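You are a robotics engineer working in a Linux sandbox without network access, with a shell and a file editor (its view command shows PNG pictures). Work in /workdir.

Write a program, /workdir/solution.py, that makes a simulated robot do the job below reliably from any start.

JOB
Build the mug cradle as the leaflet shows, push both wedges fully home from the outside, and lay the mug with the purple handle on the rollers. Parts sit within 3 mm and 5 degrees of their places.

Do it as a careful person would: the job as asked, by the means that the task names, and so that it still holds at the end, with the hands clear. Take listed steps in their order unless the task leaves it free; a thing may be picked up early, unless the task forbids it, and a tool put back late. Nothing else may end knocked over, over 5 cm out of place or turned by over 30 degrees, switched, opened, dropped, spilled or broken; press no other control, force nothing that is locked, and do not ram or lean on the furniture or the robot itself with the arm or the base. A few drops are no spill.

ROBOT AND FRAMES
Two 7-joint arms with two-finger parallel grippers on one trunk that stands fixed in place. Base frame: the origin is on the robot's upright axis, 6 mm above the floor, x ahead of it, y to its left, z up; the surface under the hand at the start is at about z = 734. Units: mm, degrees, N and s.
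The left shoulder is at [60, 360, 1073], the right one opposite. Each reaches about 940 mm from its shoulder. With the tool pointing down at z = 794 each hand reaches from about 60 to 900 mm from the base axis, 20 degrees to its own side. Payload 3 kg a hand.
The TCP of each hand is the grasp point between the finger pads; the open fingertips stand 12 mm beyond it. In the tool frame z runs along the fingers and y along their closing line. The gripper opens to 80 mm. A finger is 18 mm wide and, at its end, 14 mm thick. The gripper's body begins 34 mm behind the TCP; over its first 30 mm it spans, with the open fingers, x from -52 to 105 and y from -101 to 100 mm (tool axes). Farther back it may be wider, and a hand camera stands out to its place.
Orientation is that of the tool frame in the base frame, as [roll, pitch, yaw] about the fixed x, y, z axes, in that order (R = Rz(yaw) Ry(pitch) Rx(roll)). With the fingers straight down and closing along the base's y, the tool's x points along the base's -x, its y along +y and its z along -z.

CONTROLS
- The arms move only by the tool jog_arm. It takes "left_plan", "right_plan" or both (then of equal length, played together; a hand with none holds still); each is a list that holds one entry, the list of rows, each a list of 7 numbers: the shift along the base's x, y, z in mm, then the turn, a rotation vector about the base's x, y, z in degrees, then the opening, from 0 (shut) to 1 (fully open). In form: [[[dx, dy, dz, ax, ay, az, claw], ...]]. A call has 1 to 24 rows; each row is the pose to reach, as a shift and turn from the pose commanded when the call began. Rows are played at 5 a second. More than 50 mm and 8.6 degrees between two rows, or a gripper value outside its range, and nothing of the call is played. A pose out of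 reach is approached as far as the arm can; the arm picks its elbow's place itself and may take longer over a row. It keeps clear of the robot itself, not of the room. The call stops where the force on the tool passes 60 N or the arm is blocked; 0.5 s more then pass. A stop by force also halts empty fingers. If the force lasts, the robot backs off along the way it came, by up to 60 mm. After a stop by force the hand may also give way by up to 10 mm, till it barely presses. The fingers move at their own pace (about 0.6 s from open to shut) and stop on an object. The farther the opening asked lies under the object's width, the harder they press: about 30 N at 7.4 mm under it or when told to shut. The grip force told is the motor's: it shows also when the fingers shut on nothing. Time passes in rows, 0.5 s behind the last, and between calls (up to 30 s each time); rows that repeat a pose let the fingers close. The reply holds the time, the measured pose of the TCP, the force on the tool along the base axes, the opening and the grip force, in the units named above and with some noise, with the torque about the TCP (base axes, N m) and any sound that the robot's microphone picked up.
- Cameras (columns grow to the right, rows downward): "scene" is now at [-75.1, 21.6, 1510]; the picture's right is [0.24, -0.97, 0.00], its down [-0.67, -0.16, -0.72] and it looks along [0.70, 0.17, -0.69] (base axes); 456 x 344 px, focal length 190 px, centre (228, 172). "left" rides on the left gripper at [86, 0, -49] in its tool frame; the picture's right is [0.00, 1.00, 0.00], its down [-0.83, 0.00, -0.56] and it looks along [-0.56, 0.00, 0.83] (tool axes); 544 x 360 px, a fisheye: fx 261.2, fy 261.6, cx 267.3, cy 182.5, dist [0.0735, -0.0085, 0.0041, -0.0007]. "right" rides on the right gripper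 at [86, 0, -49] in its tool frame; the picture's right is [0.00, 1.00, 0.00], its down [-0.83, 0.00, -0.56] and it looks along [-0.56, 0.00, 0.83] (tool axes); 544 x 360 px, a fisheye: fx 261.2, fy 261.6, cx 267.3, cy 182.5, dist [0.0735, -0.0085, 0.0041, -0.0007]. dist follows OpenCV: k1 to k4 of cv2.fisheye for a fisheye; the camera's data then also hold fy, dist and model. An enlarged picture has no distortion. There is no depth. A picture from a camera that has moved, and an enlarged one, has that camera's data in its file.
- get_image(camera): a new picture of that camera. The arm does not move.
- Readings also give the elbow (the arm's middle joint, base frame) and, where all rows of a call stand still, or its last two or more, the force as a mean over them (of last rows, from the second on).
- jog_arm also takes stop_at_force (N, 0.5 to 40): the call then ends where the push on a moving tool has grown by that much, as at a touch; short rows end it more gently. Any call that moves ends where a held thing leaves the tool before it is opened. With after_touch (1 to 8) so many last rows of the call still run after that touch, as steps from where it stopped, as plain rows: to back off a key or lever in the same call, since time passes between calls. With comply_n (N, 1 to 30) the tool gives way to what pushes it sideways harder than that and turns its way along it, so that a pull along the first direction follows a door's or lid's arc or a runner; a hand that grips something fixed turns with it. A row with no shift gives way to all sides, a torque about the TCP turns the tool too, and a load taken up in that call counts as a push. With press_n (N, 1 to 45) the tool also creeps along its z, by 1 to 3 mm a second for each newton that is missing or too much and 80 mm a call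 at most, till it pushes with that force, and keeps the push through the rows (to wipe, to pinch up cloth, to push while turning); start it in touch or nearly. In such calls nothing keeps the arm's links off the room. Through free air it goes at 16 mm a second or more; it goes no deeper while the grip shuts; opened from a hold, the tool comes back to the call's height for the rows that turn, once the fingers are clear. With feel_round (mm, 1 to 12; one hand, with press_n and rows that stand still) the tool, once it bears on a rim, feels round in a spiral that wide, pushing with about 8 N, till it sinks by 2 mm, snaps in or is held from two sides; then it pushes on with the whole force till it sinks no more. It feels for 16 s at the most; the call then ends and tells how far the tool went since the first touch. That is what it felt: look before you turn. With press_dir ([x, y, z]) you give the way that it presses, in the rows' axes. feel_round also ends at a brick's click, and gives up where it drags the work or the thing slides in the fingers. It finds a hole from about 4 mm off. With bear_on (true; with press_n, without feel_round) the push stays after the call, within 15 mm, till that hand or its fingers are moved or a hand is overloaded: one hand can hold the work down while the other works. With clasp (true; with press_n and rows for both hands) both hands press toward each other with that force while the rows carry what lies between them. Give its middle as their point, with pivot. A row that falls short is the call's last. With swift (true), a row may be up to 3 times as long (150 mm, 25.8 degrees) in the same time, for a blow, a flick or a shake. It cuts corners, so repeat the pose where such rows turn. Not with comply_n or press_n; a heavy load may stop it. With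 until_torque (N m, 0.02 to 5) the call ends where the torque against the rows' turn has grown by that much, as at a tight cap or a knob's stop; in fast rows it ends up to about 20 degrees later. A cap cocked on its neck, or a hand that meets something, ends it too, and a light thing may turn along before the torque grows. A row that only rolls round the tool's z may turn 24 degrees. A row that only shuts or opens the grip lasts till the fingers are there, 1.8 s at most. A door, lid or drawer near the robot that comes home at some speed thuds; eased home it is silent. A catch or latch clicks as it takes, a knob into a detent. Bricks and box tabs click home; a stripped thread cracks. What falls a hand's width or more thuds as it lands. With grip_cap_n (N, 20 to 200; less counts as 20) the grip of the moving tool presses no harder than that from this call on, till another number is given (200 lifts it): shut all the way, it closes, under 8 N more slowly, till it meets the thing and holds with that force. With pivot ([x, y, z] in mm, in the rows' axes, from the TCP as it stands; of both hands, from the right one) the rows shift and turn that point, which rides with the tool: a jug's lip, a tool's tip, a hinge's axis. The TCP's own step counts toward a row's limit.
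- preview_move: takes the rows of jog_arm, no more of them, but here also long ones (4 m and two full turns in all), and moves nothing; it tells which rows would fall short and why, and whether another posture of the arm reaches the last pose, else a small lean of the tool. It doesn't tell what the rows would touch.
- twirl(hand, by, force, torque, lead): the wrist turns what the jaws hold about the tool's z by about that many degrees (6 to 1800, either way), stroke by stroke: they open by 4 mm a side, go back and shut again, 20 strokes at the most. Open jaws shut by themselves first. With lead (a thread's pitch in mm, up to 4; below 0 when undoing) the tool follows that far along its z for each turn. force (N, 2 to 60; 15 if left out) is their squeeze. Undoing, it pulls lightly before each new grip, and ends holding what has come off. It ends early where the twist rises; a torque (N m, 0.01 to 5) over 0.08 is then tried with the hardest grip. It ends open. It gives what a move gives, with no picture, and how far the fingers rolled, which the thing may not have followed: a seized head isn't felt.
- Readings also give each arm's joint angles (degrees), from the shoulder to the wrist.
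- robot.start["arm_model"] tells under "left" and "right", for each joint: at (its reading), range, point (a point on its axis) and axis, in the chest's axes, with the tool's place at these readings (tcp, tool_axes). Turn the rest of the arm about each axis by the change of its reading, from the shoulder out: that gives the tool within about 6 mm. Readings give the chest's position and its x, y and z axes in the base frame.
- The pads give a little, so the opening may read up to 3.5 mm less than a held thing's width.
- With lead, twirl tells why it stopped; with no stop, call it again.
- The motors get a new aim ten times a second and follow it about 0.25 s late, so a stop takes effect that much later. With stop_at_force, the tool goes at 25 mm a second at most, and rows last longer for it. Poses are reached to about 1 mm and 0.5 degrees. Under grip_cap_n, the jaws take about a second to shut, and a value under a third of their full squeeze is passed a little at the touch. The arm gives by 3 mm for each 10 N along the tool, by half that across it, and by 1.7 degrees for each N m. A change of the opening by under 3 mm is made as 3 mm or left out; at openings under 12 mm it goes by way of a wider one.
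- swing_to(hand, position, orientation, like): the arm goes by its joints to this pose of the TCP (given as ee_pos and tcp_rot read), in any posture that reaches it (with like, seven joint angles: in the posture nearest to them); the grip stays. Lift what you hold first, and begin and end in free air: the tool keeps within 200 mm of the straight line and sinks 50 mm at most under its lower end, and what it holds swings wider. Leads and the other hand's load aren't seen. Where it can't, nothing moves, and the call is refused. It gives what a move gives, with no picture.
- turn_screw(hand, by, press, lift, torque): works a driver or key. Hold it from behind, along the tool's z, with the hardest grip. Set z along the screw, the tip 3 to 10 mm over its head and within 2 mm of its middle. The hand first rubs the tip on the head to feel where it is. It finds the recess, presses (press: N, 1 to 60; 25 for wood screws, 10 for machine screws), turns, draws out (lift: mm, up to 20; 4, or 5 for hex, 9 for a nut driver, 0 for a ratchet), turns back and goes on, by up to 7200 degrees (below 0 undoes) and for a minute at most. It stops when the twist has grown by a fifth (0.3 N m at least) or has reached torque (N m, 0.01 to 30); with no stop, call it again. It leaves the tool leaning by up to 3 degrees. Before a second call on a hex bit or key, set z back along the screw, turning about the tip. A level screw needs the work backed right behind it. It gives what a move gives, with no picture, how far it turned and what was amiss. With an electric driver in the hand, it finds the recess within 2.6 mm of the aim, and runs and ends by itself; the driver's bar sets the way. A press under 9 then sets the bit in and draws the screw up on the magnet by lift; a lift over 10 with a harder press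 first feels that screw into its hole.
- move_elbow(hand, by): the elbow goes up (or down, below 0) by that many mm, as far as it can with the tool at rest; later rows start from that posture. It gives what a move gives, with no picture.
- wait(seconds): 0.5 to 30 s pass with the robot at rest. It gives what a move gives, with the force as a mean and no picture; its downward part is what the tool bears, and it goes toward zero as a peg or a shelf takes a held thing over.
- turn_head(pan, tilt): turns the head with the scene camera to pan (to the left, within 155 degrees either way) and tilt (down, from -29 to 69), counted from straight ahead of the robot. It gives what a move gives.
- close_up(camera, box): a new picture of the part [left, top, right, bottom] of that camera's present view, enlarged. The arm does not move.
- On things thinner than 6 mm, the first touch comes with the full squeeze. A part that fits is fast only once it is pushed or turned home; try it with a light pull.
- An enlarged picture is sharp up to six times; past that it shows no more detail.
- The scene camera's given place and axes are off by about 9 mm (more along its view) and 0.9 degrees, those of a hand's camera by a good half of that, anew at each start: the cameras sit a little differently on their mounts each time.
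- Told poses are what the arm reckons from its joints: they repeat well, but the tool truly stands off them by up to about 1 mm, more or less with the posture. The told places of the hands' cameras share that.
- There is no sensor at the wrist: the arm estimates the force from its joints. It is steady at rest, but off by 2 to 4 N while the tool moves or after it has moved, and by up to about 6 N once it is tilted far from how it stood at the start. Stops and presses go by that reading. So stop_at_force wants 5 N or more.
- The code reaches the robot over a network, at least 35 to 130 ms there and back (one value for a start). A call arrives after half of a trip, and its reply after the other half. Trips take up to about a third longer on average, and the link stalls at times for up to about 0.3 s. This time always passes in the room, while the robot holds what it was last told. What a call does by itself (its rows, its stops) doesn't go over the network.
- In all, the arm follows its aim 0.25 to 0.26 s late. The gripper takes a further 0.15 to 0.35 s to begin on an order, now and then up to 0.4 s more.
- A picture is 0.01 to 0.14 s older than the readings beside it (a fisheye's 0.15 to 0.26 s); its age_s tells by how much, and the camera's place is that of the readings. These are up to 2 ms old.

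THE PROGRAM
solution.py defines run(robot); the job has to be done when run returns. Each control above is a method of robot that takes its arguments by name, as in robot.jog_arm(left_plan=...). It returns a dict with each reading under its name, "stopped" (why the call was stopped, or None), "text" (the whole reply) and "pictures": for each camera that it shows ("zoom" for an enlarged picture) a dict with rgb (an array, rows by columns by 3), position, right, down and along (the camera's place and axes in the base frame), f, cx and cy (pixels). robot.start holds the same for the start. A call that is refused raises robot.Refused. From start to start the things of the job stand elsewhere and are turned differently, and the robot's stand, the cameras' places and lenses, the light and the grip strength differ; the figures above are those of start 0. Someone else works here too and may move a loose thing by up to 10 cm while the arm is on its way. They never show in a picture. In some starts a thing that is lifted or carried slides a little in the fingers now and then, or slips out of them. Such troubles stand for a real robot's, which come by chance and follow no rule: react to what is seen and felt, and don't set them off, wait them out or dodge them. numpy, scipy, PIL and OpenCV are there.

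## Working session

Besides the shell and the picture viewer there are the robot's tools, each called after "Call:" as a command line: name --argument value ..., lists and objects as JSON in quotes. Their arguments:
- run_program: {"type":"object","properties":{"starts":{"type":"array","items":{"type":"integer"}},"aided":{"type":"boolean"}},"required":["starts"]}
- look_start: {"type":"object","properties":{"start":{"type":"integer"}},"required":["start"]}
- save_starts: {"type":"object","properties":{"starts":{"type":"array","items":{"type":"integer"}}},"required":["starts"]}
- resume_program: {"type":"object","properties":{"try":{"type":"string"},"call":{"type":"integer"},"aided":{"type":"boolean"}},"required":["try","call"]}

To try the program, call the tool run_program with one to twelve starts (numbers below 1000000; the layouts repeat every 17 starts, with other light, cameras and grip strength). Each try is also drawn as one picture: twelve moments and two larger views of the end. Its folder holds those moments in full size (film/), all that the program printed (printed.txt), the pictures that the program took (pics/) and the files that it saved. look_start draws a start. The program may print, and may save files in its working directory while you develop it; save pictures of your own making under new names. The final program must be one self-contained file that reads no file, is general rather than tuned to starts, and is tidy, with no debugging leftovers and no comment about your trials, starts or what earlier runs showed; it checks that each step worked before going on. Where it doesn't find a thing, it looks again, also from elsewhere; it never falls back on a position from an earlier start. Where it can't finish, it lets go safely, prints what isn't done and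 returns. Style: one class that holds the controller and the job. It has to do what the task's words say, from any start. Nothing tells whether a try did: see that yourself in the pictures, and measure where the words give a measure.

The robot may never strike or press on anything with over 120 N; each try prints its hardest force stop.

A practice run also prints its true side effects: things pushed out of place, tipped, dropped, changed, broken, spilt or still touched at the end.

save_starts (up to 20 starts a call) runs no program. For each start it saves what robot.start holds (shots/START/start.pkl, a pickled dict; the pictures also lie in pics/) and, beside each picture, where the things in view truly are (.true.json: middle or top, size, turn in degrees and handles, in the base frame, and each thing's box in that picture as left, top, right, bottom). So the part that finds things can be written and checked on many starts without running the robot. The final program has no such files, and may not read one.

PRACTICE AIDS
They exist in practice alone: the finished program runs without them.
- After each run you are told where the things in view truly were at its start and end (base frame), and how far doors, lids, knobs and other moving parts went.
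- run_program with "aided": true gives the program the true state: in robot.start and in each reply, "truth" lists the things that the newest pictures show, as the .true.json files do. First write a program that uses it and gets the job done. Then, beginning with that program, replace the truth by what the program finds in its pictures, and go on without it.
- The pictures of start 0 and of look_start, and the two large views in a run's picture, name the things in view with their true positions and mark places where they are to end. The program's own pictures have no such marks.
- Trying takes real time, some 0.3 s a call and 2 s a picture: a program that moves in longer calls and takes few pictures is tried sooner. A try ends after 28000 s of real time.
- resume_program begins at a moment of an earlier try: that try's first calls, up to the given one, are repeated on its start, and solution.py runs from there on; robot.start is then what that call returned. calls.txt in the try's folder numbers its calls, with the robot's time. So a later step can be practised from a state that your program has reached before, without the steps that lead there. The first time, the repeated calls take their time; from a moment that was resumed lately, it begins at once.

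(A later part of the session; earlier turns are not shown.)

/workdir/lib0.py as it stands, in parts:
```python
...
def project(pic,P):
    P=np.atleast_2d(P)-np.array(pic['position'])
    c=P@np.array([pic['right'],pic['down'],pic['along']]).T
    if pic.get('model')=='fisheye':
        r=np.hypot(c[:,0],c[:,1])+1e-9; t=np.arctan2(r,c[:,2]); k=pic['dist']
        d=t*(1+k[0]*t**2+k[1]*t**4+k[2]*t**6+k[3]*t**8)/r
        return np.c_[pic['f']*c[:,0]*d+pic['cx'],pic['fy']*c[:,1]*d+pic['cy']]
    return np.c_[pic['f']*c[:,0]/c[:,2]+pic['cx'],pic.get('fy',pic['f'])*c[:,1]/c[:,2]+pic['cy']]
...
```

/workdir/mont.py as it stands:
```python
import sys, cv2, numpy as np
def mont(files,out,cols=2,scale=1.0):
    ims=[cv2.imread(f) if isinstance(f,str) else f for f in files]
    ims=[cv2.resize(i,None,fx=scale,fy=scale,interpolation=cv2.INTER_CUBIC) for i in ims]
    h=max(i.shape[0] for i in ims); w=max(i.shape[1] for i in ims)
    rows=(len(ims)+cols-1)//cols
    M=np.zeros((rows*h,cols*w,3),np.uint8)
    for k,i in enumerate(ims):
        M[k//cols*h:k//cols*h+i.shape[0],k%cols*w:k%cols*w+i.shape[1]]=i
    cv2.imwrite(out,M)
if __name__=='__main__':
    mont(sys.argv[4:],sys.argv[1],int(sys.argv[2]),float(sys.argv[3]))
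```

View /workdir/pics/m.png

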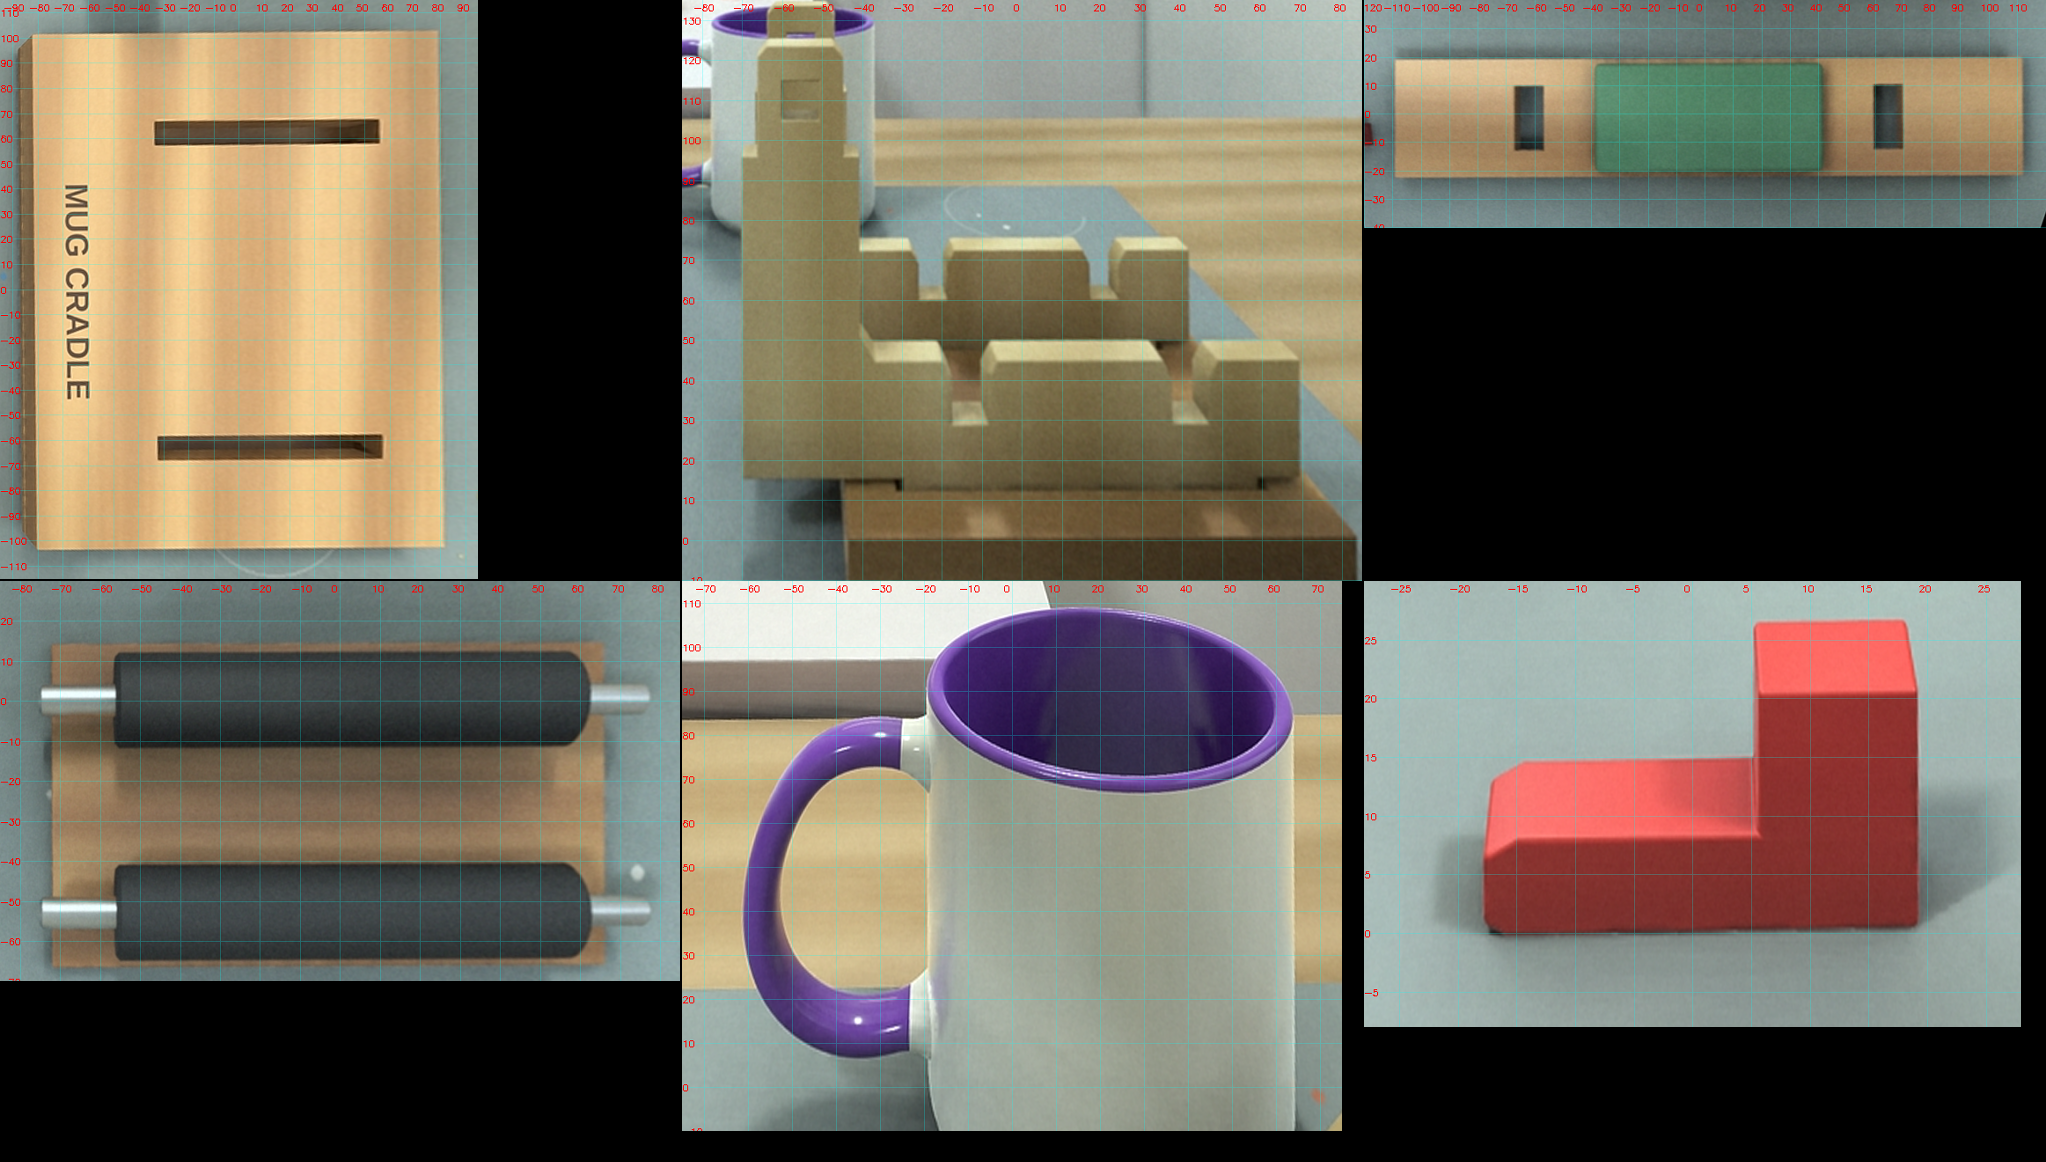

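```bash
mkdir -p /workdir/src; cd /workdir; cat > src/a_geom.py <<'E'
from types import SimpleNamespace

import cv2
import numpy as np
from scipy.spatial.transform import Rotation

# ---------------------------------------------------------------- frames (mm, degrees)

X, Y, Z = np.eye(3)


def shift(x=0.0, y=0.0, z=0.0):
    frame = np.eye(4)
    frame[:3, 3] = x, y, z
    return frame


def turn(x=0.0, y=0.0, z=0.0):
    """The frame turned by this rotation vector."""
    frame = np.eye(4)
    frame[:3, :3] = cv2.Rodrigues(np.radians([float(x), y, z]))[0]
    return frame


def frame_of(x, y, z, origin=(0, 0, 0)):
    frame = np.eye(4)
    frame[:3] = np.column_stack([x, y, z, origin])
    return frame


def inverse(frame):
    return frame_of(*frame[:3, :3], -frame[:3, 3] @ frame[:3, :3])


def apply(frame, points):
    return np.asarray(points, float) @ frame[:3, :3].T + frame[:3, 3]


def turn_of(frame):
    return Rotation.from_matrix(frame[:3, :3]).as_rotvec(degrees=True)


def offset(a, b):
    """Shift and turn that lead from frame a to frame b, in the axes of a."""
    step = inverse(a) @ b
    return np.r_[step[:3, 3], turn_of(step)]


def displaced(frame, step):
    return frame @ shift(*step[:3]) @ turn(*step[3:6])


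def norm(v):
    return np.linalg.norm(v, axis=-1)


def unit(v):
    return v / (norm(v)[..., None] + 1e-12)


def heading(v):
    return np.degrees(np.arctan2(v[1], v[0]))


def angle(a, b):
    return np.degrees(np.arccos(np.clip(unit(a) @ unit(b), -1, 1)))


# ---------------------------------------------------------------- shapes

def loft(rings, hole=False):
    """Edges (with the normals of their two faces) and triangles of a skin over rings."""
    rings = np.array(rings, float)
    ends = [unit(np.cross(r, np.roll(r, -1, 0)).sum(0)) for r in (rings[0], rings[-1])]
    a, b = rings[:-1], rings[1:]
    a2, b2, rings2 = (np.roll(r, -1, 1) for r in (a, b, rings))
    sides = unit(np.cross(b2 - a, b - a2))
    caps = [np.broadcast_to(n, rings[:1].shape) for n in (-ends[0], ends[1])]
    hubs = [np.broadcast_to(r.mean(0), rings[:1].shape) for r in (rings[0], rings[-1])]
    triangles = np.concatenate([np.stack(t, 2).reshape(-1, 3, 3) for t in (
        (a, a2, b2), (a, b2, b), (hubs[0], rings2[:1], rings[:1]), (hubs[1], rings[-1:], rings2[-1:]))])
    outward = np.sign(np.linalg.det(triangles).sum())
    sides = sides * outward * (-1 if hole else 1)
    strips = np.concatenate([caps[0] * outward, sides, caps[1] * outward])
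    facing = np.concatenate([sides, sides, strips[:1], strips[-1:]]).reshape(-1, 3)
    spanned = np.cross(triangles[:, 1] - triangles[:, 0], triangles[:, 2] - triangles[:, 0])
    edges = np.concatenate([np.stack(e, 2).reshape(-1, 4, 3) for e in (
        (rings, rings2, strips[:-1], strips[1:]), (a, b, sides, np.roll(sides, 1, 1)))])
    count = np.sign((spanned * facing).sum(1)) * outward * (-1 if hole else 1)
    return SimpleNamespace(edges=edges, triangles=triangles, facing=facing, count=count)


def joined(*shapes):
    return SimpleNamespace(**{key: np.concatenate([vars(s)[key] for s in shapes]) for key in vars(shapes[0])})


def slab(outline, low, high, hole=False):
    """An outline in x and y, drawn out along z."""
    return loft([[(x, y, z) for x, y in outline] for z in (low, high)], hole)


def plate(outline, low, high, hole=False):
    """An outline in x and z, drawn out along y."""
    return loft([[(x, y, z) for x, z in outline] for y in (low, high)], hole)


def rectangle(x0, x1, y0, y1):
    return [(x0, y0), (x1, y0), (x1, y1), (x0, y1)]


def circle(corners):
    angles = np.linspace(0, 2 * np.pi, corners, endpoint=False)
    return np.c_[np.cos(angles), np.sin(angles)]


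E
cat > src/c_vis.py <<'E'
# ---------------------------------------------------------------- pictures

def make_view(picture, camera):
    """A picture with its camera: `told` is the place given, `camera.error` corrects it."""
    axes = np.column_stack([picture[key] for key in ("right", "down", "along")])
    told = frame_of(*Rotation.from_matrix(axes).as_matrix().T, picture["position"])
    rgb = cv2.GaussianBlur(np.asarray(picture["rgb"], np.float32), (0, 0), 0.8)
    contrast = rgb @ np.float32([[0.3, 0.8, 0.4], [0.5, -0.8, 0.4], [0.2, 0, -0.8]])
    return SimpleNamespace(
        camera=camera, told=told, rgb=rgb, contrast=contrast, size=np.array(rgb.shape[1::-1]),
        focal=np.array([picture["f"], picture.get("fy", picture["f"])]),
        centre=np.array([picture["cx"], picture["cy"]]) - 0.5, bend=picture.get("dist"),
        error=np.zeros(6), tools={}, screens=[])


def eye(view):
    return displaced(view.told, view.camera.error + view.error)


def project(view, points):
    local = apply(inverse(eye(view)), points)
    if view.bend is None:
        return local[..., :2] / np.maximum(local[..., 2:], 1.0) * view.focal + view.centre
    theta = np.arctan2(norm(local[..., :2]), local[..., 2])
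    radius = theta * np.polyval([*view.bend[::-1], 1.0], theta ** 2)
    return unit(local[..., :2]) * radius[..., None] * view.focal + view.centre


def sight_line(view, pixels):
    flat = (np.asarray(pixels, float) - view.centre) / view.focal
    if view.bend is None:
        local = np.concatenate([flat, np.ones_like(flat[..., :1])], -1)
    else:
        thetas = np.linspace(0, 1.5, 300)
        theta = np.interp(norm(flat), thetas * np.polyval([*view.bend[::-1], 1.0], thetas ** 2), thetas)[..., None]
        local = np.concatenate([unit(flat) * np.sin(theta), np.cos(theta)], -1)
    return unit(local) @ eye(view)[:3, :3].T


def on_level(view, pixels, height):
    """Where the sight lines through these pixels meet a level plane."""
    origin, lines = eye(view)[:3, 3], sight_line(view, pixels)
    return origin + lines * (height - origin[2]) / np.minimum(lines[..., 2:], -1e-3)


def within(view, pixels, border=3):
    return ((pixels > border) & (pixels < view.size - 1 - border)).all(-1)


def read_at(image, pixels):
    """The image at pixels of the shape (rows, columns, 2)."""
    parts = [cv2.remap(image, np.float32(pixels[i:i + 30000]), None, cv2.INTER_LINEAR,
                       borderMode=cv2.BORDER_REPLICATE) for i in range(0, len(pixels), 30000)]
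    return np.concatenate(parts)


def place_in(view, thing):
    """Where a thing was when the picture was taken; a held thing's pose counts from its tool."""
    return view.tools[thing.holder] @ thing.pose if thing.holder else thing.pose


def hidden(origin, points, screens):
    """Which points lie behind any of the screens (shape, pose, scale), seen from origin."""
    behind = np.zeros(len(points), bool)
    for shape, pose, scale in screens:
        start = apply(inverse(pose), origin) / scale
        lines = apply(inverse(pose), points) / scale - start
        corners = shape.triangles - start
        with np.errstate(divide="ignore", invalid="ignore"):
            spans = np.array([corners.min((0, 1)), corners.max((0, 1))])[:, None] / lines
        near = np.flatnonzero(~behind & (spans.min(0).max(1) < np.minimum(spans.max(0).min(1), 1)))
        front = (corners[:, 0] * shape.facing).sum(1) < 0
        corners, count = corners[front], shape.count[front]
        solid = np.abs(np.linalg.det(corners)) > 1e-3
        if len(near) and solid.any():
            parts = np.float32(np.linalg.inv(corners[solid]).transpose(0, 2, 1)) @ np.float32(lines[near].T)
            hit = (parts.min(1) >= 0) & (parts.sum(1) > 1 + 0.8 / norm(lines[near]))
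            behind[near] = count[solid] @ hit > 0
    return behind


def outline(view, shape, pose, scale, screens, spacing=6.0):
    """Points on the visible edges of a shape (in its own frame), with their normals in the picture
    and whether each lies on the shape's rim, in which case the normal points off the shape."""
    origin = eye(view)[:3, 3]
    start, end, first, second = shape.edges.transpose(1, 0, 2)
    toward = unit(apply(inverse(pose), origin) / scale - (start + end) / 2)
    faces = np.array([(toward * first).sum(1), (toward * second).sum(1)])
    rim = (faces[0] > 0) != (faces[1] > 0)
    keep = np.flatnonzero(rim | ((faces.min(0) > 0.08) & ((first * second).sum(1) < 0.6)))
    ends = project(view, apply(pose, shape.edges[keep, :2] * scale))
    lengths = np.minimum(norm(ends[:, 1] - ends[:, 0]), 1200.0) + 1e-9
    marks = np.arange(spacing / 2, lengths.sum(), spacing)
    which = np.searchsorted(np.cumsum(lengths), marks)
    share = ((np.cumsum(lengths)[which] - marks) / lengths[which])[:, None]
    which = keep[which]
    points = start[which] * share + end[which] * (1 - share)
    world = apply(pose, points * scale)
    seen = within(view, project(view, world)) & ((world - origin) @ eye(view)[:3, 2] > 20)
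    seen[seen] = ~hidden(origin, world[seen], [(shape, pose, scale), *screens])
    which, points, world = which[seen], points[seen], world[seen]
    pixels = project(view, world)
    along = unit(project(view, world + unit(end - start)[which] @ pose[:3, :3].T * 0.2) - pixels)
    off = project(view, world + (first + second)[which] @ pose[:3, :3].T * 0.2) - pixels
    normals = along[:, ::-1] * [1, -1]
    return points, normals * np.where((normals * off).sum(1) < 0, -1, 1)[:, None], rim[which]


def edges_near(view, pixels, normals, reach):
    """The strongest edges along each normal: how far off they lie, and their strengths."""
    steps = np.arange(-reach - 2, reach + 3)
    lines = pixels[:, None] + normals[:, None] * steps[:, None]
    beside = (normals[:, ::-1] * [1, -1])[:, None]
    profile = sum(read_at(view.contrast, lines + beside * k) for k in (-2, 0, 2)) / 3
    slope = norm(profile[:, 2:] - profile[:, :-2]) / 2
    before, middle, after = slope[:, :-2], slope[:, 1:-1], slope[:, 2:]
    strength = np.where((middle > before) & (middle >= after) & (middle > 2.0), middle, 0)
    where = steps[2:-2] + 0.5 * (after - before) / np.maximum(2 * middle - before - after, 1e-6)
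    best = np.argsort(-strength, axis=1)[:, :4]
    return np.take_along_axis(where, best, 1), np.take_along_axis(strength, best, 1)


def match_edges(view, thing, others, reach):
    """Pairs a thing's outline with the edges of a picture up to `reach` mm from it."""
    pose = place_in(view, thing)
    screens = [(o.shape, place_in(view, o), o.scale) for o in others if o is not thing] + view.screens
    points, normals, rim = outline(view, thing.shape, pose, thing.scale, screens, thing.spacing)
    if len(points) < 5:
        return None
    world = apply(pose, points * thing.scale)
    pixels = project(view, world)
    grain = np.median(apply(inverse(eye(view)), world)[:, 2]) / view.focal[0]
    where, strength = edges_near(view, pixels, normals, int(np.clip(reach / grain, 3, 60)))
    return SimpleNamespace(view=view, thing=thing, points=points, normals=normals, rim=rim, pixels=pixels,
                           where=where, strength=strength, grain=grain, width=max(reach / grain / 2, 1.2))


def misfit(match):
    """For each outline point: pixels to its likeliest edge, the trust in that, and the point itself."""
    world = apply(place_in(match.view, match.thing), match.points * match.thing.scale)
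    gaps = match.where - ((project(match.view, world) - match.pixels) * match.normals).sum(1)[:, None]
    trust = match.strength / (match.strength + 8.0) / (1 + (gaps / match.width) ** 2) ** 2
    pick = np.arange(len(gaps)), trust.argmax(1)
    return gaps[pick], trust[pick], world


def fit(views, things, others=(), reaches=(5, 3, 1.5, 0.8, 0.5), calibrate=False, rescale=False):
    """Moves the things until their outlines lie on the edges in the views.

    Each thing is held to its present pose by its `leeway` (mm and degrees, own axes). The cameras'
    mounting errors and the things' common scale can be fitted along. Sets each thing's `support`,
    the share of its rim that lies on an edge, and `evidence`, the number of such points.
    """
    cameras = list({id(v.camera): v.camera for v in views}.values()) if calibrate else []
    blocks = {id(item): slice(6 * i, 6 * i + 6) for i, item in enumerate([*things, *views, *cameras])}
    firmness = np.concatenate([*(t.leeway for t in things), *(v.camera.shake for v in views),
                               *(c.leeway for c in cameras), [0.05 if rescale else 1e-7]]) ** -2.0
    anchors, size = [t.pose for t in things], len(firmness)
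    everything = list({id(t): t for t in [*things, *others]}.values())
    for view in views:
        view.error = np.zeros(6)
    for reach in reaches:
        matches = [m for v in views for t in things if (m := match_edges(v, t, everything, reach))]
        for _ in range(4):
            drift = np.concatenate([*(offset(a, t.pose) for a, t in zip(anchors, things)),
                                    *(item.error for item in [*views, *cameras]), [0]])
            matrix, pull = np.diag(firmness), -firmness * drift
            for m in matches:
                gaps, trust, world = misfit(m)
                pixels = project(m.view, world)
                slope = np.column_stack([((project(m.view, world + 0.01 * axis) - pixels) * m.normals).sum(1)
                                         for axis in (X, Y, Z)]) * 100
                rows = np.zeros((len(gaps), size))
                for item, frame, sign in ((m.thing, place_in(m.view, m.thing), 1), (m.view, eye(m.view), -1),
                                          (m.view.camera, eye(m.view), -1)):
                    if id(item) in blocks:
                        twist = np.radians(np.cross(world - frame[:3, 3], slope))
                        rows[:, blocks[id(item)]] = sign * np.c_[slope @ frame[:3, :3], twist @ frame[:3, :3]]
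                rows[:, -1] = ((world - place_in(m.view, m.thing)[:3, 3]) * slope).sum(1)
                weighted = rows.T * trust / (1.0 + 0.25 * m.width ** 2)
                matrix += weighted @ rows
                pull += weighted @ gaps
            step = np.linalg.solve(matrix, pull)
            for thing in things:
                thing.pose = displaced(thing.pose, step[blocks[id(thing)]])
                thing.scale *= 1 + step[-1]
            for item in [*views, *cameras]:
                item.error = item.error + step[blocks[id(item)]]
    for thing in things:
        hits = [np.zeros(0, bool)]
        for m in matches:
            if m.thing is thing:
                gaps, trust, _ = misfit(m)
                hits.append(((np.abs(gaps) < max(1.3, 0.45 / m.grain)) & (trust > 0.02))[m.rim])
        thing.evidence = int(np.concatenate(hits).sum())
        thing.support = thing.evidence / max(len(np.concatenate(hits)), 1)


E
cat > dev.py <<'E'
import glob,pickle,os,sys,time
for f in sorted(glob.glob('/workdir/src/[a-d]_*.py')): exec(compile(open(f).read(),f,'exec'))
from mont import mont
np.set_printoptions(precision=2,suppress=True,linewidth=160)
def cams(): return {n:SimpleNamespace(name=n,error=np.zeros(6),leeway=np.array([5,5,6,.6,.6,.6])*(2 if n=='scene' else 1),shake=np.array([.3,.3,.3,.03,.03,.03])) for n in('left','right','scene')}
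def load(f,C):
    d=pickle.load(open(f,'rb')); v=make_view(d,C[d['cam']]); v.tools={h:frame_of(*R.T,p) for h,(p,R) in d['tools'].items()}; v.open=d['open']; v.name=os.path.basename(f); v.truth=d['truth']; return v
def thing(shape,pose,leeway=(10,10,10,5,5,5),holder=None,scale=1.): return SimpleNamespace(shape=shape,pose=pose,scale=scale,holder=holder,leeway=np.array(leeway,float),spacing=6.)
def draw(v,things,k=2,crop=False):
    im=cv2.resize(v.rgb.clip(0,255).astype(np.uint8)[:,:,::-1],None,fx=k,fy=k,interpolation=cv2.INTER_CUBIC); P=[]
    for t in things:
        m=match_edges(v,t,things,.5)
        if not m: continue
        g,tr,w=misfit(m)
        for p,gg,tt in zip((project(v,w)+.5)*k-.5,g,tr):
            cv2.circle(im,tuple(np.int32(np.round(p*16))),16,(0,255,0) if abs(gg)<1.3 and tt>.02 else (255,0,255),-1,cv2.LINE_AA,4); P.append(p)
    if crop and P:
        a=np.maximum(np.min(P,0)-30,0).astype(int); b=(np.max(P,0)+30).astype(int); im=im[a[1]:b[1],a[0]:b[0]]
    return im if v.camera.name=='scene' else im[::-1,::-1].copy()
E
cat > dims.py <<'E'
from dev import *
C=cams()
V6=[None]+[load(f,C) for f in sorted(glob.glob('runs/006_start0/v*.pkl'))]
V4=[None]+[load(f,C) for f in sorted(glob.glob('runs/004_start0/v*.pkl'))]
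def mk_base(p):
    return joined(slab(rectangle(-p['hx'],p['hx'],-p['hy'],p['hy']),-p['h'],0),*[slab(rectangle(p['s0'],p['s1'],s*p['sy']-p['sw'],s*p['sy']+p['sw']),-p['h'],0,True) for s in(1,-1)])
PB=dict(hx=80.6,hy=102.6,h=19.4,s0=-32.5,s1=57.5,sy=62.6,sw=4.9)
def mk_cheek(p):
    g=p.get; x=p['px']
    def notch(c): return [(c+p['nw']+p['ncx'],p['top']),(c+p['nw'],p['top']-p['ncz']),(c+p['nw'],p['nb']),(c-p['nw'],p['nb']),(c-p['nw'],p['top']-p['ncz']),(c-p['nw']-p['ncx'],p['top'])]
    o=[(x-p['pw'],0),(-p['tw'],0),(-p['tw'],-15),(p['tw'],-15),(p['tw'],0),(p['end'],0),(p['end'],p['top']),*notch(p['nc']),*notch(-p['nc']),(x+p['pw']+3.9,p['top']),(x+p['pw'],p['top']+4),(x+p['pw'],p['sh']),(x+p['tn'],p['sh']),(x+p['tn'],p['H']-p['cz']),(x+p['tn']-p['cx'],p['H']),(x-p['tn']+p['cx'],p['H']),(x-p['tn'],p['H']-p['cz']),(x-p['tn'],p['sh']),(x-p['pw'],p['sh'])]
    return joined(plate(o,-p['t'],p['t']),plate(rectangle(x-p['hw'],x+p['hw'],p['h0'],p['h1']),-p['t'],p['t'],True))
PC=dict(px=-70,pw=14.5,tw=44.5,end=55,top=30,nc=27.6,nw=4.5,ncx=2.4,ncz=4.5,nb=13.6,sh=80.6,tn=10.6,H=106.5,cz=4,cx=2.5,hw=4.9,h0=89.3,h1=99.5,t=4.4)
def mk_rest(p):
    return joined(slab(rectangle(-p['hx'],p['hx'],-p['hy'],p['hy']),0,p['h']),*[slab(rectangle(-p['sl'],p['sl'],s*p['sy']-p['sw'],s*p['sy']+p['sw']),0,p['h'],True) for s in(1,-1)],slab(rectangle(-p['gx'],p['gx'],-p['gy'],p['gy']),p['h'],p['gh']))
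PR=dict(hx=20.5,hy=109.3,h=9.7,sl=11.3,sy=62.6,sw=5,gx=18.5,gy=39,gh=14.6)
def mk_roller(p):
    return loft([np.c_[circle(32)*r,np.full(32,z)] for r,z in [(p['a'],-p['L']),(p['a'],-p['l']),(p['r'],-p['l']),(p['r'],p['l']),(p['a'],p['l']),(p['a'],p['L'])]])
PO=dict(a=3.9,L=74.2,l=56,r=11.6)
def mk_wedge(p):
    L=p['L']
    return plate([(-p['hd'],0),(L-p['c0'],0),(L,p['z0']),(L,p['z1']),(L-p['c1'],p['z2']),(0,p['z3']),(0,p['H']),(-p['hd'],p['H'])],-p['t'],p['t'])
PW=dict(hd=13.5,L=23.5,c0=1.5,z0=1,z1=6.3,c1=2.9,z2=7.8,z3=8,H=20.4,t=3.9)
def dimfit(groups,views,reaches=(3,2,1,.7,.5,.5),others=(),calibrate=True):
    # groups: (thing, maker, params, fixed)
    things=[g[0] for g in groups]
    for reach in reaches:
        fit(views,things,others,reaches=(reach,),calibrate=calibrate)
        done=set()
        for t,mk,p,fixed in groups:
            if id(p) in done or mk is None: continue
            done.add(id(p)); same=[g for g in groups if g[2] is p]
            keys=[k for k in p if k not in fixed]; J=[];r=[];w=[]
            for ti,(tt,mk2,_,_) in enumerate(same):
              E0=mk2(p).edges; dE=[(mk2({**p,k:p[k]+.01}).edges-E0)[:,:2]*100 for k in keys]
              for v in views:
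                m=match_edges(v,tt,things+list(others),reach)
                if not m: continue
                g,tr,W=misfit(m); px=project(v,W); T=place_in(v,tt)
                sl=np.column_stack([((project(v,W+.01*a)-px)*m.normals).sum(1) for a in(X,Y,Z)])*100@T[:3,:3]
                d=E0[:,1]-E0[:,0]; rel=m.points[:,None]-E0[None,:,0]; u=np.clip((rel*d).sum(2)/((d*d).sum(1)+1e-9),0,1); e=norm(rel-u[...,None]*d).argmin(1); u=u[np.arange(len(e)),e][:,None]
                A=np.zeros((len(g),6*len(same))); A[:,6*ti:6*ti+6]=np.c_[sl,np.radians(np.cross(m.points,sl))]
                J.append(np.c_[np.column_stack([((D[e,0]*(1-u)+D[e,1]*u)*sl).sum(1) for D in dE]),A]); r.append(g); w.append(tr)
            J=np.vstack(J); r=np.concatenate(r); w=np.concatenate(w)
            st=np.linalg.solve((J.T*w)@J+np.diag(np.r_[np.full(len(keys),3.),np.concatenate([g[0].leeway**-2. for g in same])]),(J.T*w)@r)
            for k,s in zip(keys,st): p[k]+=s
            for ti,g in enumerate(same): g[0].shape=g[1](p); g[0].pose=displaced(g[0].pose,st[len(keys)+6*ti:][:6])
    for t,mk,p,_ in groups: print(t.pose[:3,3],turn_of(t.pose),'%.2f'%t.support,{k:round(float(v),2) for k,v in (p or {}).items()})
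    for c in C.values(): print(c.name,c.error)
if __name__=='__main__':
    t0=time.time()
    base=thing(mk_base(PB),shift(756,75,765)@turn(z=4),(10,10,10,.03,.03,5))
    vb=[V6[i] for i in(12,13,14,15,21,22,23,24,38)]
    fit(vb,[base],reaches=(8,8,5,3,2),calibrate=True); print(time.time()-t0)
    dimfit([(base,mk_base,PB,())],vb)
    ch=[thing(mk_cheek(PC),shift(*c,765)@turn(z=4)@shift(14.7)) for c in((757,303),(761,245))]
    block=thing(slab(rectangle(-58,58,-49,49),-16,0),shift(773,275,762)@turn(z=4))
    rest=thing(mk_rest(PR),shift(621,66,746)@turn(z=6),(10,10,10,.03,.03,5))
    ro=[thing(mk_roller(PO),shift(*c,762)@turn(z=4)@turn(y=90)) for c in((788,-86),(792,-138))]
    w=thing(mk_wedge(PW),shift(627,324,746)@turn(z=61)@shift(-5))
    vs=vb+[V6[i] for i in(16,17,18,19,20,25,26,27,31,32,33)]+[V4[11],V4[12]]
    gs=[(base,mk_base,PB,()),*[(c,mk_cheek,PC,()) for c in ch],(rest,mk_rest,PR,()),*[(c,mk_roller,PO,()) for c in ro],(w,mk_wedge,PW,())]
    dimfit(gs,vs,others=[block],reaches=(3,2,1.5,1,1,.7,.5,.5,.5,.5))
    for v in vs: print(v.name,v.error)
    pickle.dump(dict(C={k:c.error for k,c in C.items()},PB=PB,PC=PC,PR=PR,PO=PO,PW=PW),open('dims.pkl','wb'))
    mont([draw(v,[g[0] for g in gs],1.25) for v in(V6[13],V4[11],V6[26],V6[19],V6[18],V6[31])],'pics/m.png',3)
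E
python3 dims.py
```

```text
0.2114732265472412
[755.23  75.39 766.51] [-0.05 -0.05  4.13] 0.86 {'hx': 80.62, 'hy': 102.64, 'h': 18.76, 's0': -32.35, 's1': 56.68, 'sy': 62.69, 'sw': 4.74}
left [ 0.96  1.96 -0.86  0.22 -0.14  0.3 ]
right [ 0.78 -2.66  1.78 -0.42 -0.02  0.1 ]
scene [ -4.85  12.93 -18.09   0.62   0.32  -0.01]
[755.57  75.01 765.66] [-0.01 -0.07  3.89] 0.83 {'hx': 80.51, 'hy': 102.48, 'h': 18.87, 's0': -32.23, 's1': 56.65, 'sy': 62.6, 'sw': 4.72}
[771.03 304.56 764.33] [ 0.02 -0.    3.89] 0.92 {'px': -69.34, 'pw': 14.6, 'tw': 43.9, 'end': 54.46, 'top': 28.79, 'nc': 27.34, 'nw': 4.55, 'ncx': 2.18, 'ncz': 5.19, 'nb': 13.02, 'sh': 79.54, 'tn': 10.7, 'H': 106.97, 'cz': 2.78, 'cx': 2.45, 'hw': 4.81, 'h0': 88.74, 'h1': 98.54, 't': 4.3}
[774.97 246.07 764.35] [-0.    0.    3.92] 0.89 {'px': -69.34, 'pw': 14.6, 'tw': 43.9, 'end': 54.46, 'top': 28.79, 'nc': 27.34, 'nw': 4.55, 'ncx': 2.18, 'ncz': 5.19, 'nb': 13.02, 'sh': 79.54, 'tn': 10.7, 'H': 106.97, 'cz': 2.78, 'cx': 2.45, 'hw': 4.81, 'h0': 88.74, 'h1': 98.54, 't': 4.3}
[619.85  65.71 746.56] [-0.04  0.03  5.91] 0.89 {'hx': 20.54, 'hy': 109.25, 'h': 8.63, 'sl': 11.42, 'sy': 62.54, 'sw': 5.17, 'gx': 18.21, 'gy': 38.82, 'gh': 13.79}
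[787.99 -85.96 762.69] [-1.28 89.99  4.95] 0.85 {'a': 2.74, 'L': 73.59, 'l': 55.11, 'r': 11.69}
[ 791.48 -137.89  762.52] [ 1.41 89.45  8.05] 0.75 {'a': 2.74, 'L': 73.59, 'l': 55.11, 'r': 11.69}
[624.14 319.33 746.99] [ 0.2  -0.05 61.46] 0.82 {'hd': 13.49, 'L': 23.41, 'c0': 0.76, 'z0': 1.7, 'z1': 6.35, 'c1': 2.88, 'z2': 8.08, 'z3': 8.06, 'H': 20.1, 't': 4.06}
left [ 1.45  1.45  0.64  0.19 -0.29  0.49]
right [ 0.63 -3.21  2.64 -0.41 -0.12  0.28]
scene [ -4.12   8.11 -20.33   0.39   0.27   0.24]
v012_base.pkl [ 0.06  0.42 -0.16 -0.02 -0.01  0.01]
v013_base.pkl [-0.22 -0.42 -0.47  0.02 -0.02 -0.  ]
v014_base.pkl [-0.07 -0.96  0.93  0.04 -0.    0.02]
v015_base.pkl [ 0.37  0.89  0.08 -0.05  0.01  0.02]
v021_base.pkl [-0.09  0.06 -0.38  0.   -0.   -0.  ]
v022_base.pkl [-0.21  0.06 -0.11 -0.02 -0.03  0.  ]
v023_base.pkl [-0.11 -0.41 -0.05  0.03  0.    0.01]
v024_base.pkl [ 0.25  0.1   0.14 -0.01  0.02 -0.02]
v038_base.pkl [-0.    0.01 -0.01  0.    0.    0.  ]
v016_cheek.pkl [-0.16  0.13  0.03 -0.01 -0.01 -0.02]
v017_roller.pkl [-0.42  0.17  0.11 -0.01 -0.02 -0.02]
v018_roller.pkl [-0.21 -0.41 -0.2   0.02 -0.01 -0.01]
v019_rest.pkl [0.38 0.01 0.05 0.   0.02 0.01]
v020_rest.pkl [ 0.06  0.6  -0.   -0.02  0.    0.  ]
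v025_cheek.pkl [ 0.52 -0.21 -0.01  0.01  0.02  0.03]
v026_cheek.pkl [-0.3  -0.34 -0.08  0.03 -0.01 -0.  ]
v027_cheek.pkl [ 0.32  0.69  0.45 -0.04  0.02 -0.01]
v031_wedge.pkl [-0.36 -0.23 -0.08  0.01 -0.01 -0.  ]
v032_wedge.pkl [ 0.05 -0.25  0.13  0.01  0.    0.  ]
v033_wedge.pkl [-0.06  0.54 -0.   -0.02 -0.   -0.  ]
v011_cheek.pkl [-0.1  -0.16 -0.28  0.02  0.01 -0.03]
v012_mug.pkl [ 0.31 -0.29 -0.08  0.02  0.02  0.01]
```

View /workdir/pics/m.png

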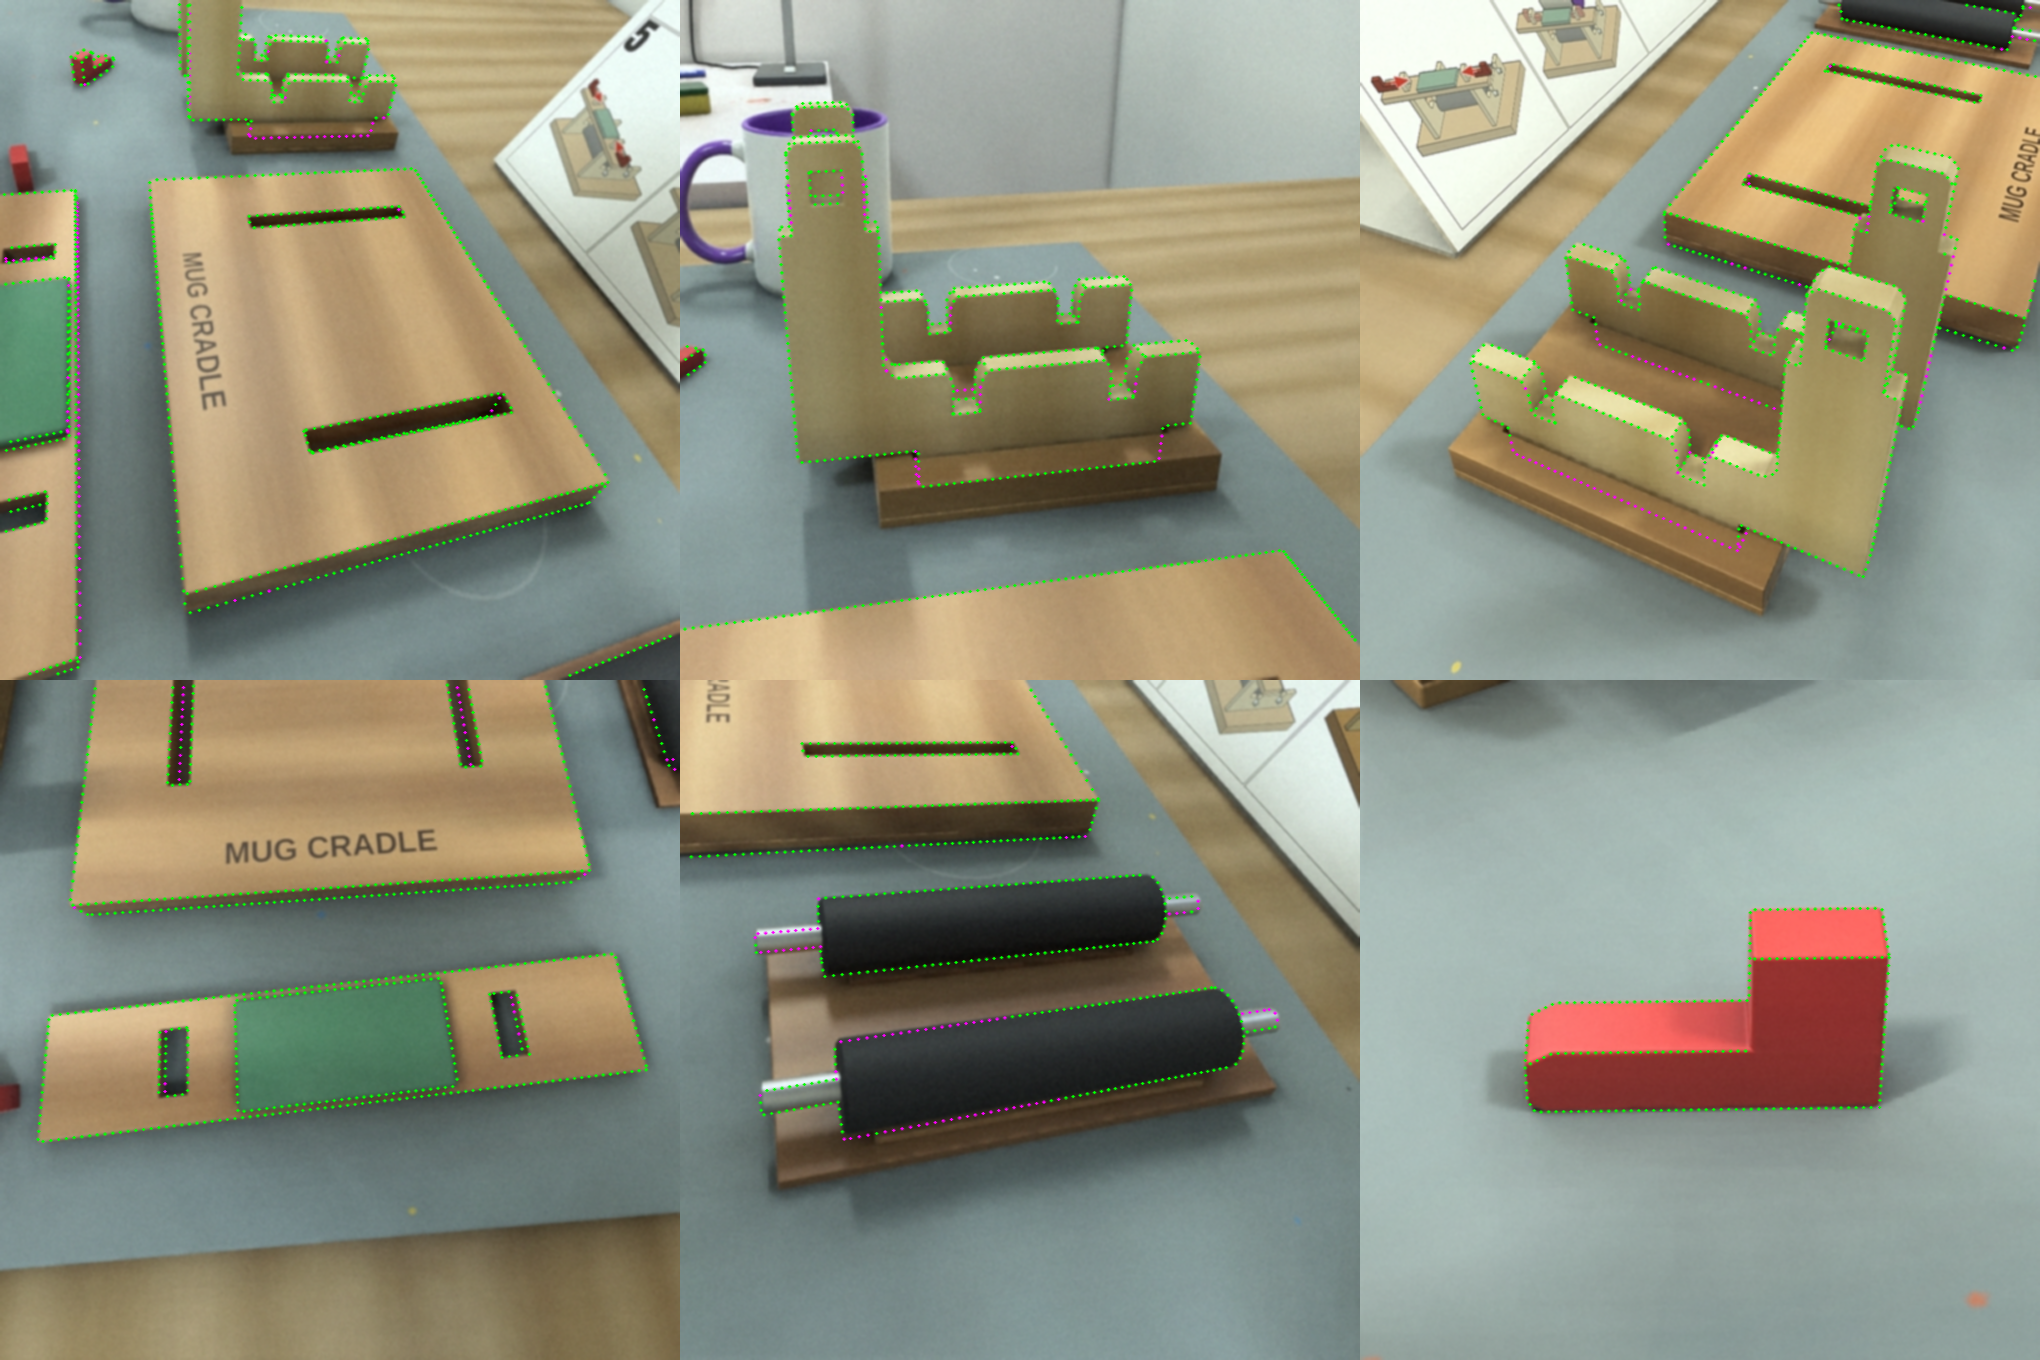

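```bash
cd /workdir; cat > dims2.py <<'E'
from dims import *
D=pickle.load(open('dims.pkl','rb'))
for k in C: C[k].error=D['C'][k]
PB,PC,PR,PO,PW=[D[k] for k in('PB','PC','PR','PO','PW')]
# pad of the finger at +y; frame: tool shifted by opening/2
def mk_pad(side):
    def mk(p):
        return loft([[(x,side*y,z) for y,z in [(0,p['z0']),(p['y0'],p['z0']),(p['y1'],p['z1']),(0,p['z1'])]] for x in(-p['x'],p['x'])])
    return mk
PP=dict(x=8.75,z0=-5.5,z1=11.0,y0=9.7,y1=9.7)
if __name__=='__main__':
    ims=[]
    for i in (2,3,4,34,35,37):
        v=V6[i]; h=v.camera.name
        ts=[thing(mk_pad(s)(PP),shift(y=s*v.open[h]/2),holder=h) for s in(1,-1)]
        ims.append(draw(v,ts,1.6,True)); print(v.open)
    mont(ims,'pics/m.png',3)
E
python3 dims2.py
```

```text
{'left': 79.9, 'right': 79.9}
{'left': 79.9, 'right': 79.9}
{'left': 79.9, 'right': 79.9}
{'left': 0.0, 'right': 79.9}
{'left': 32.0, 'right': 79.9}
{'left': 32.0, 'right': 32.0}
```

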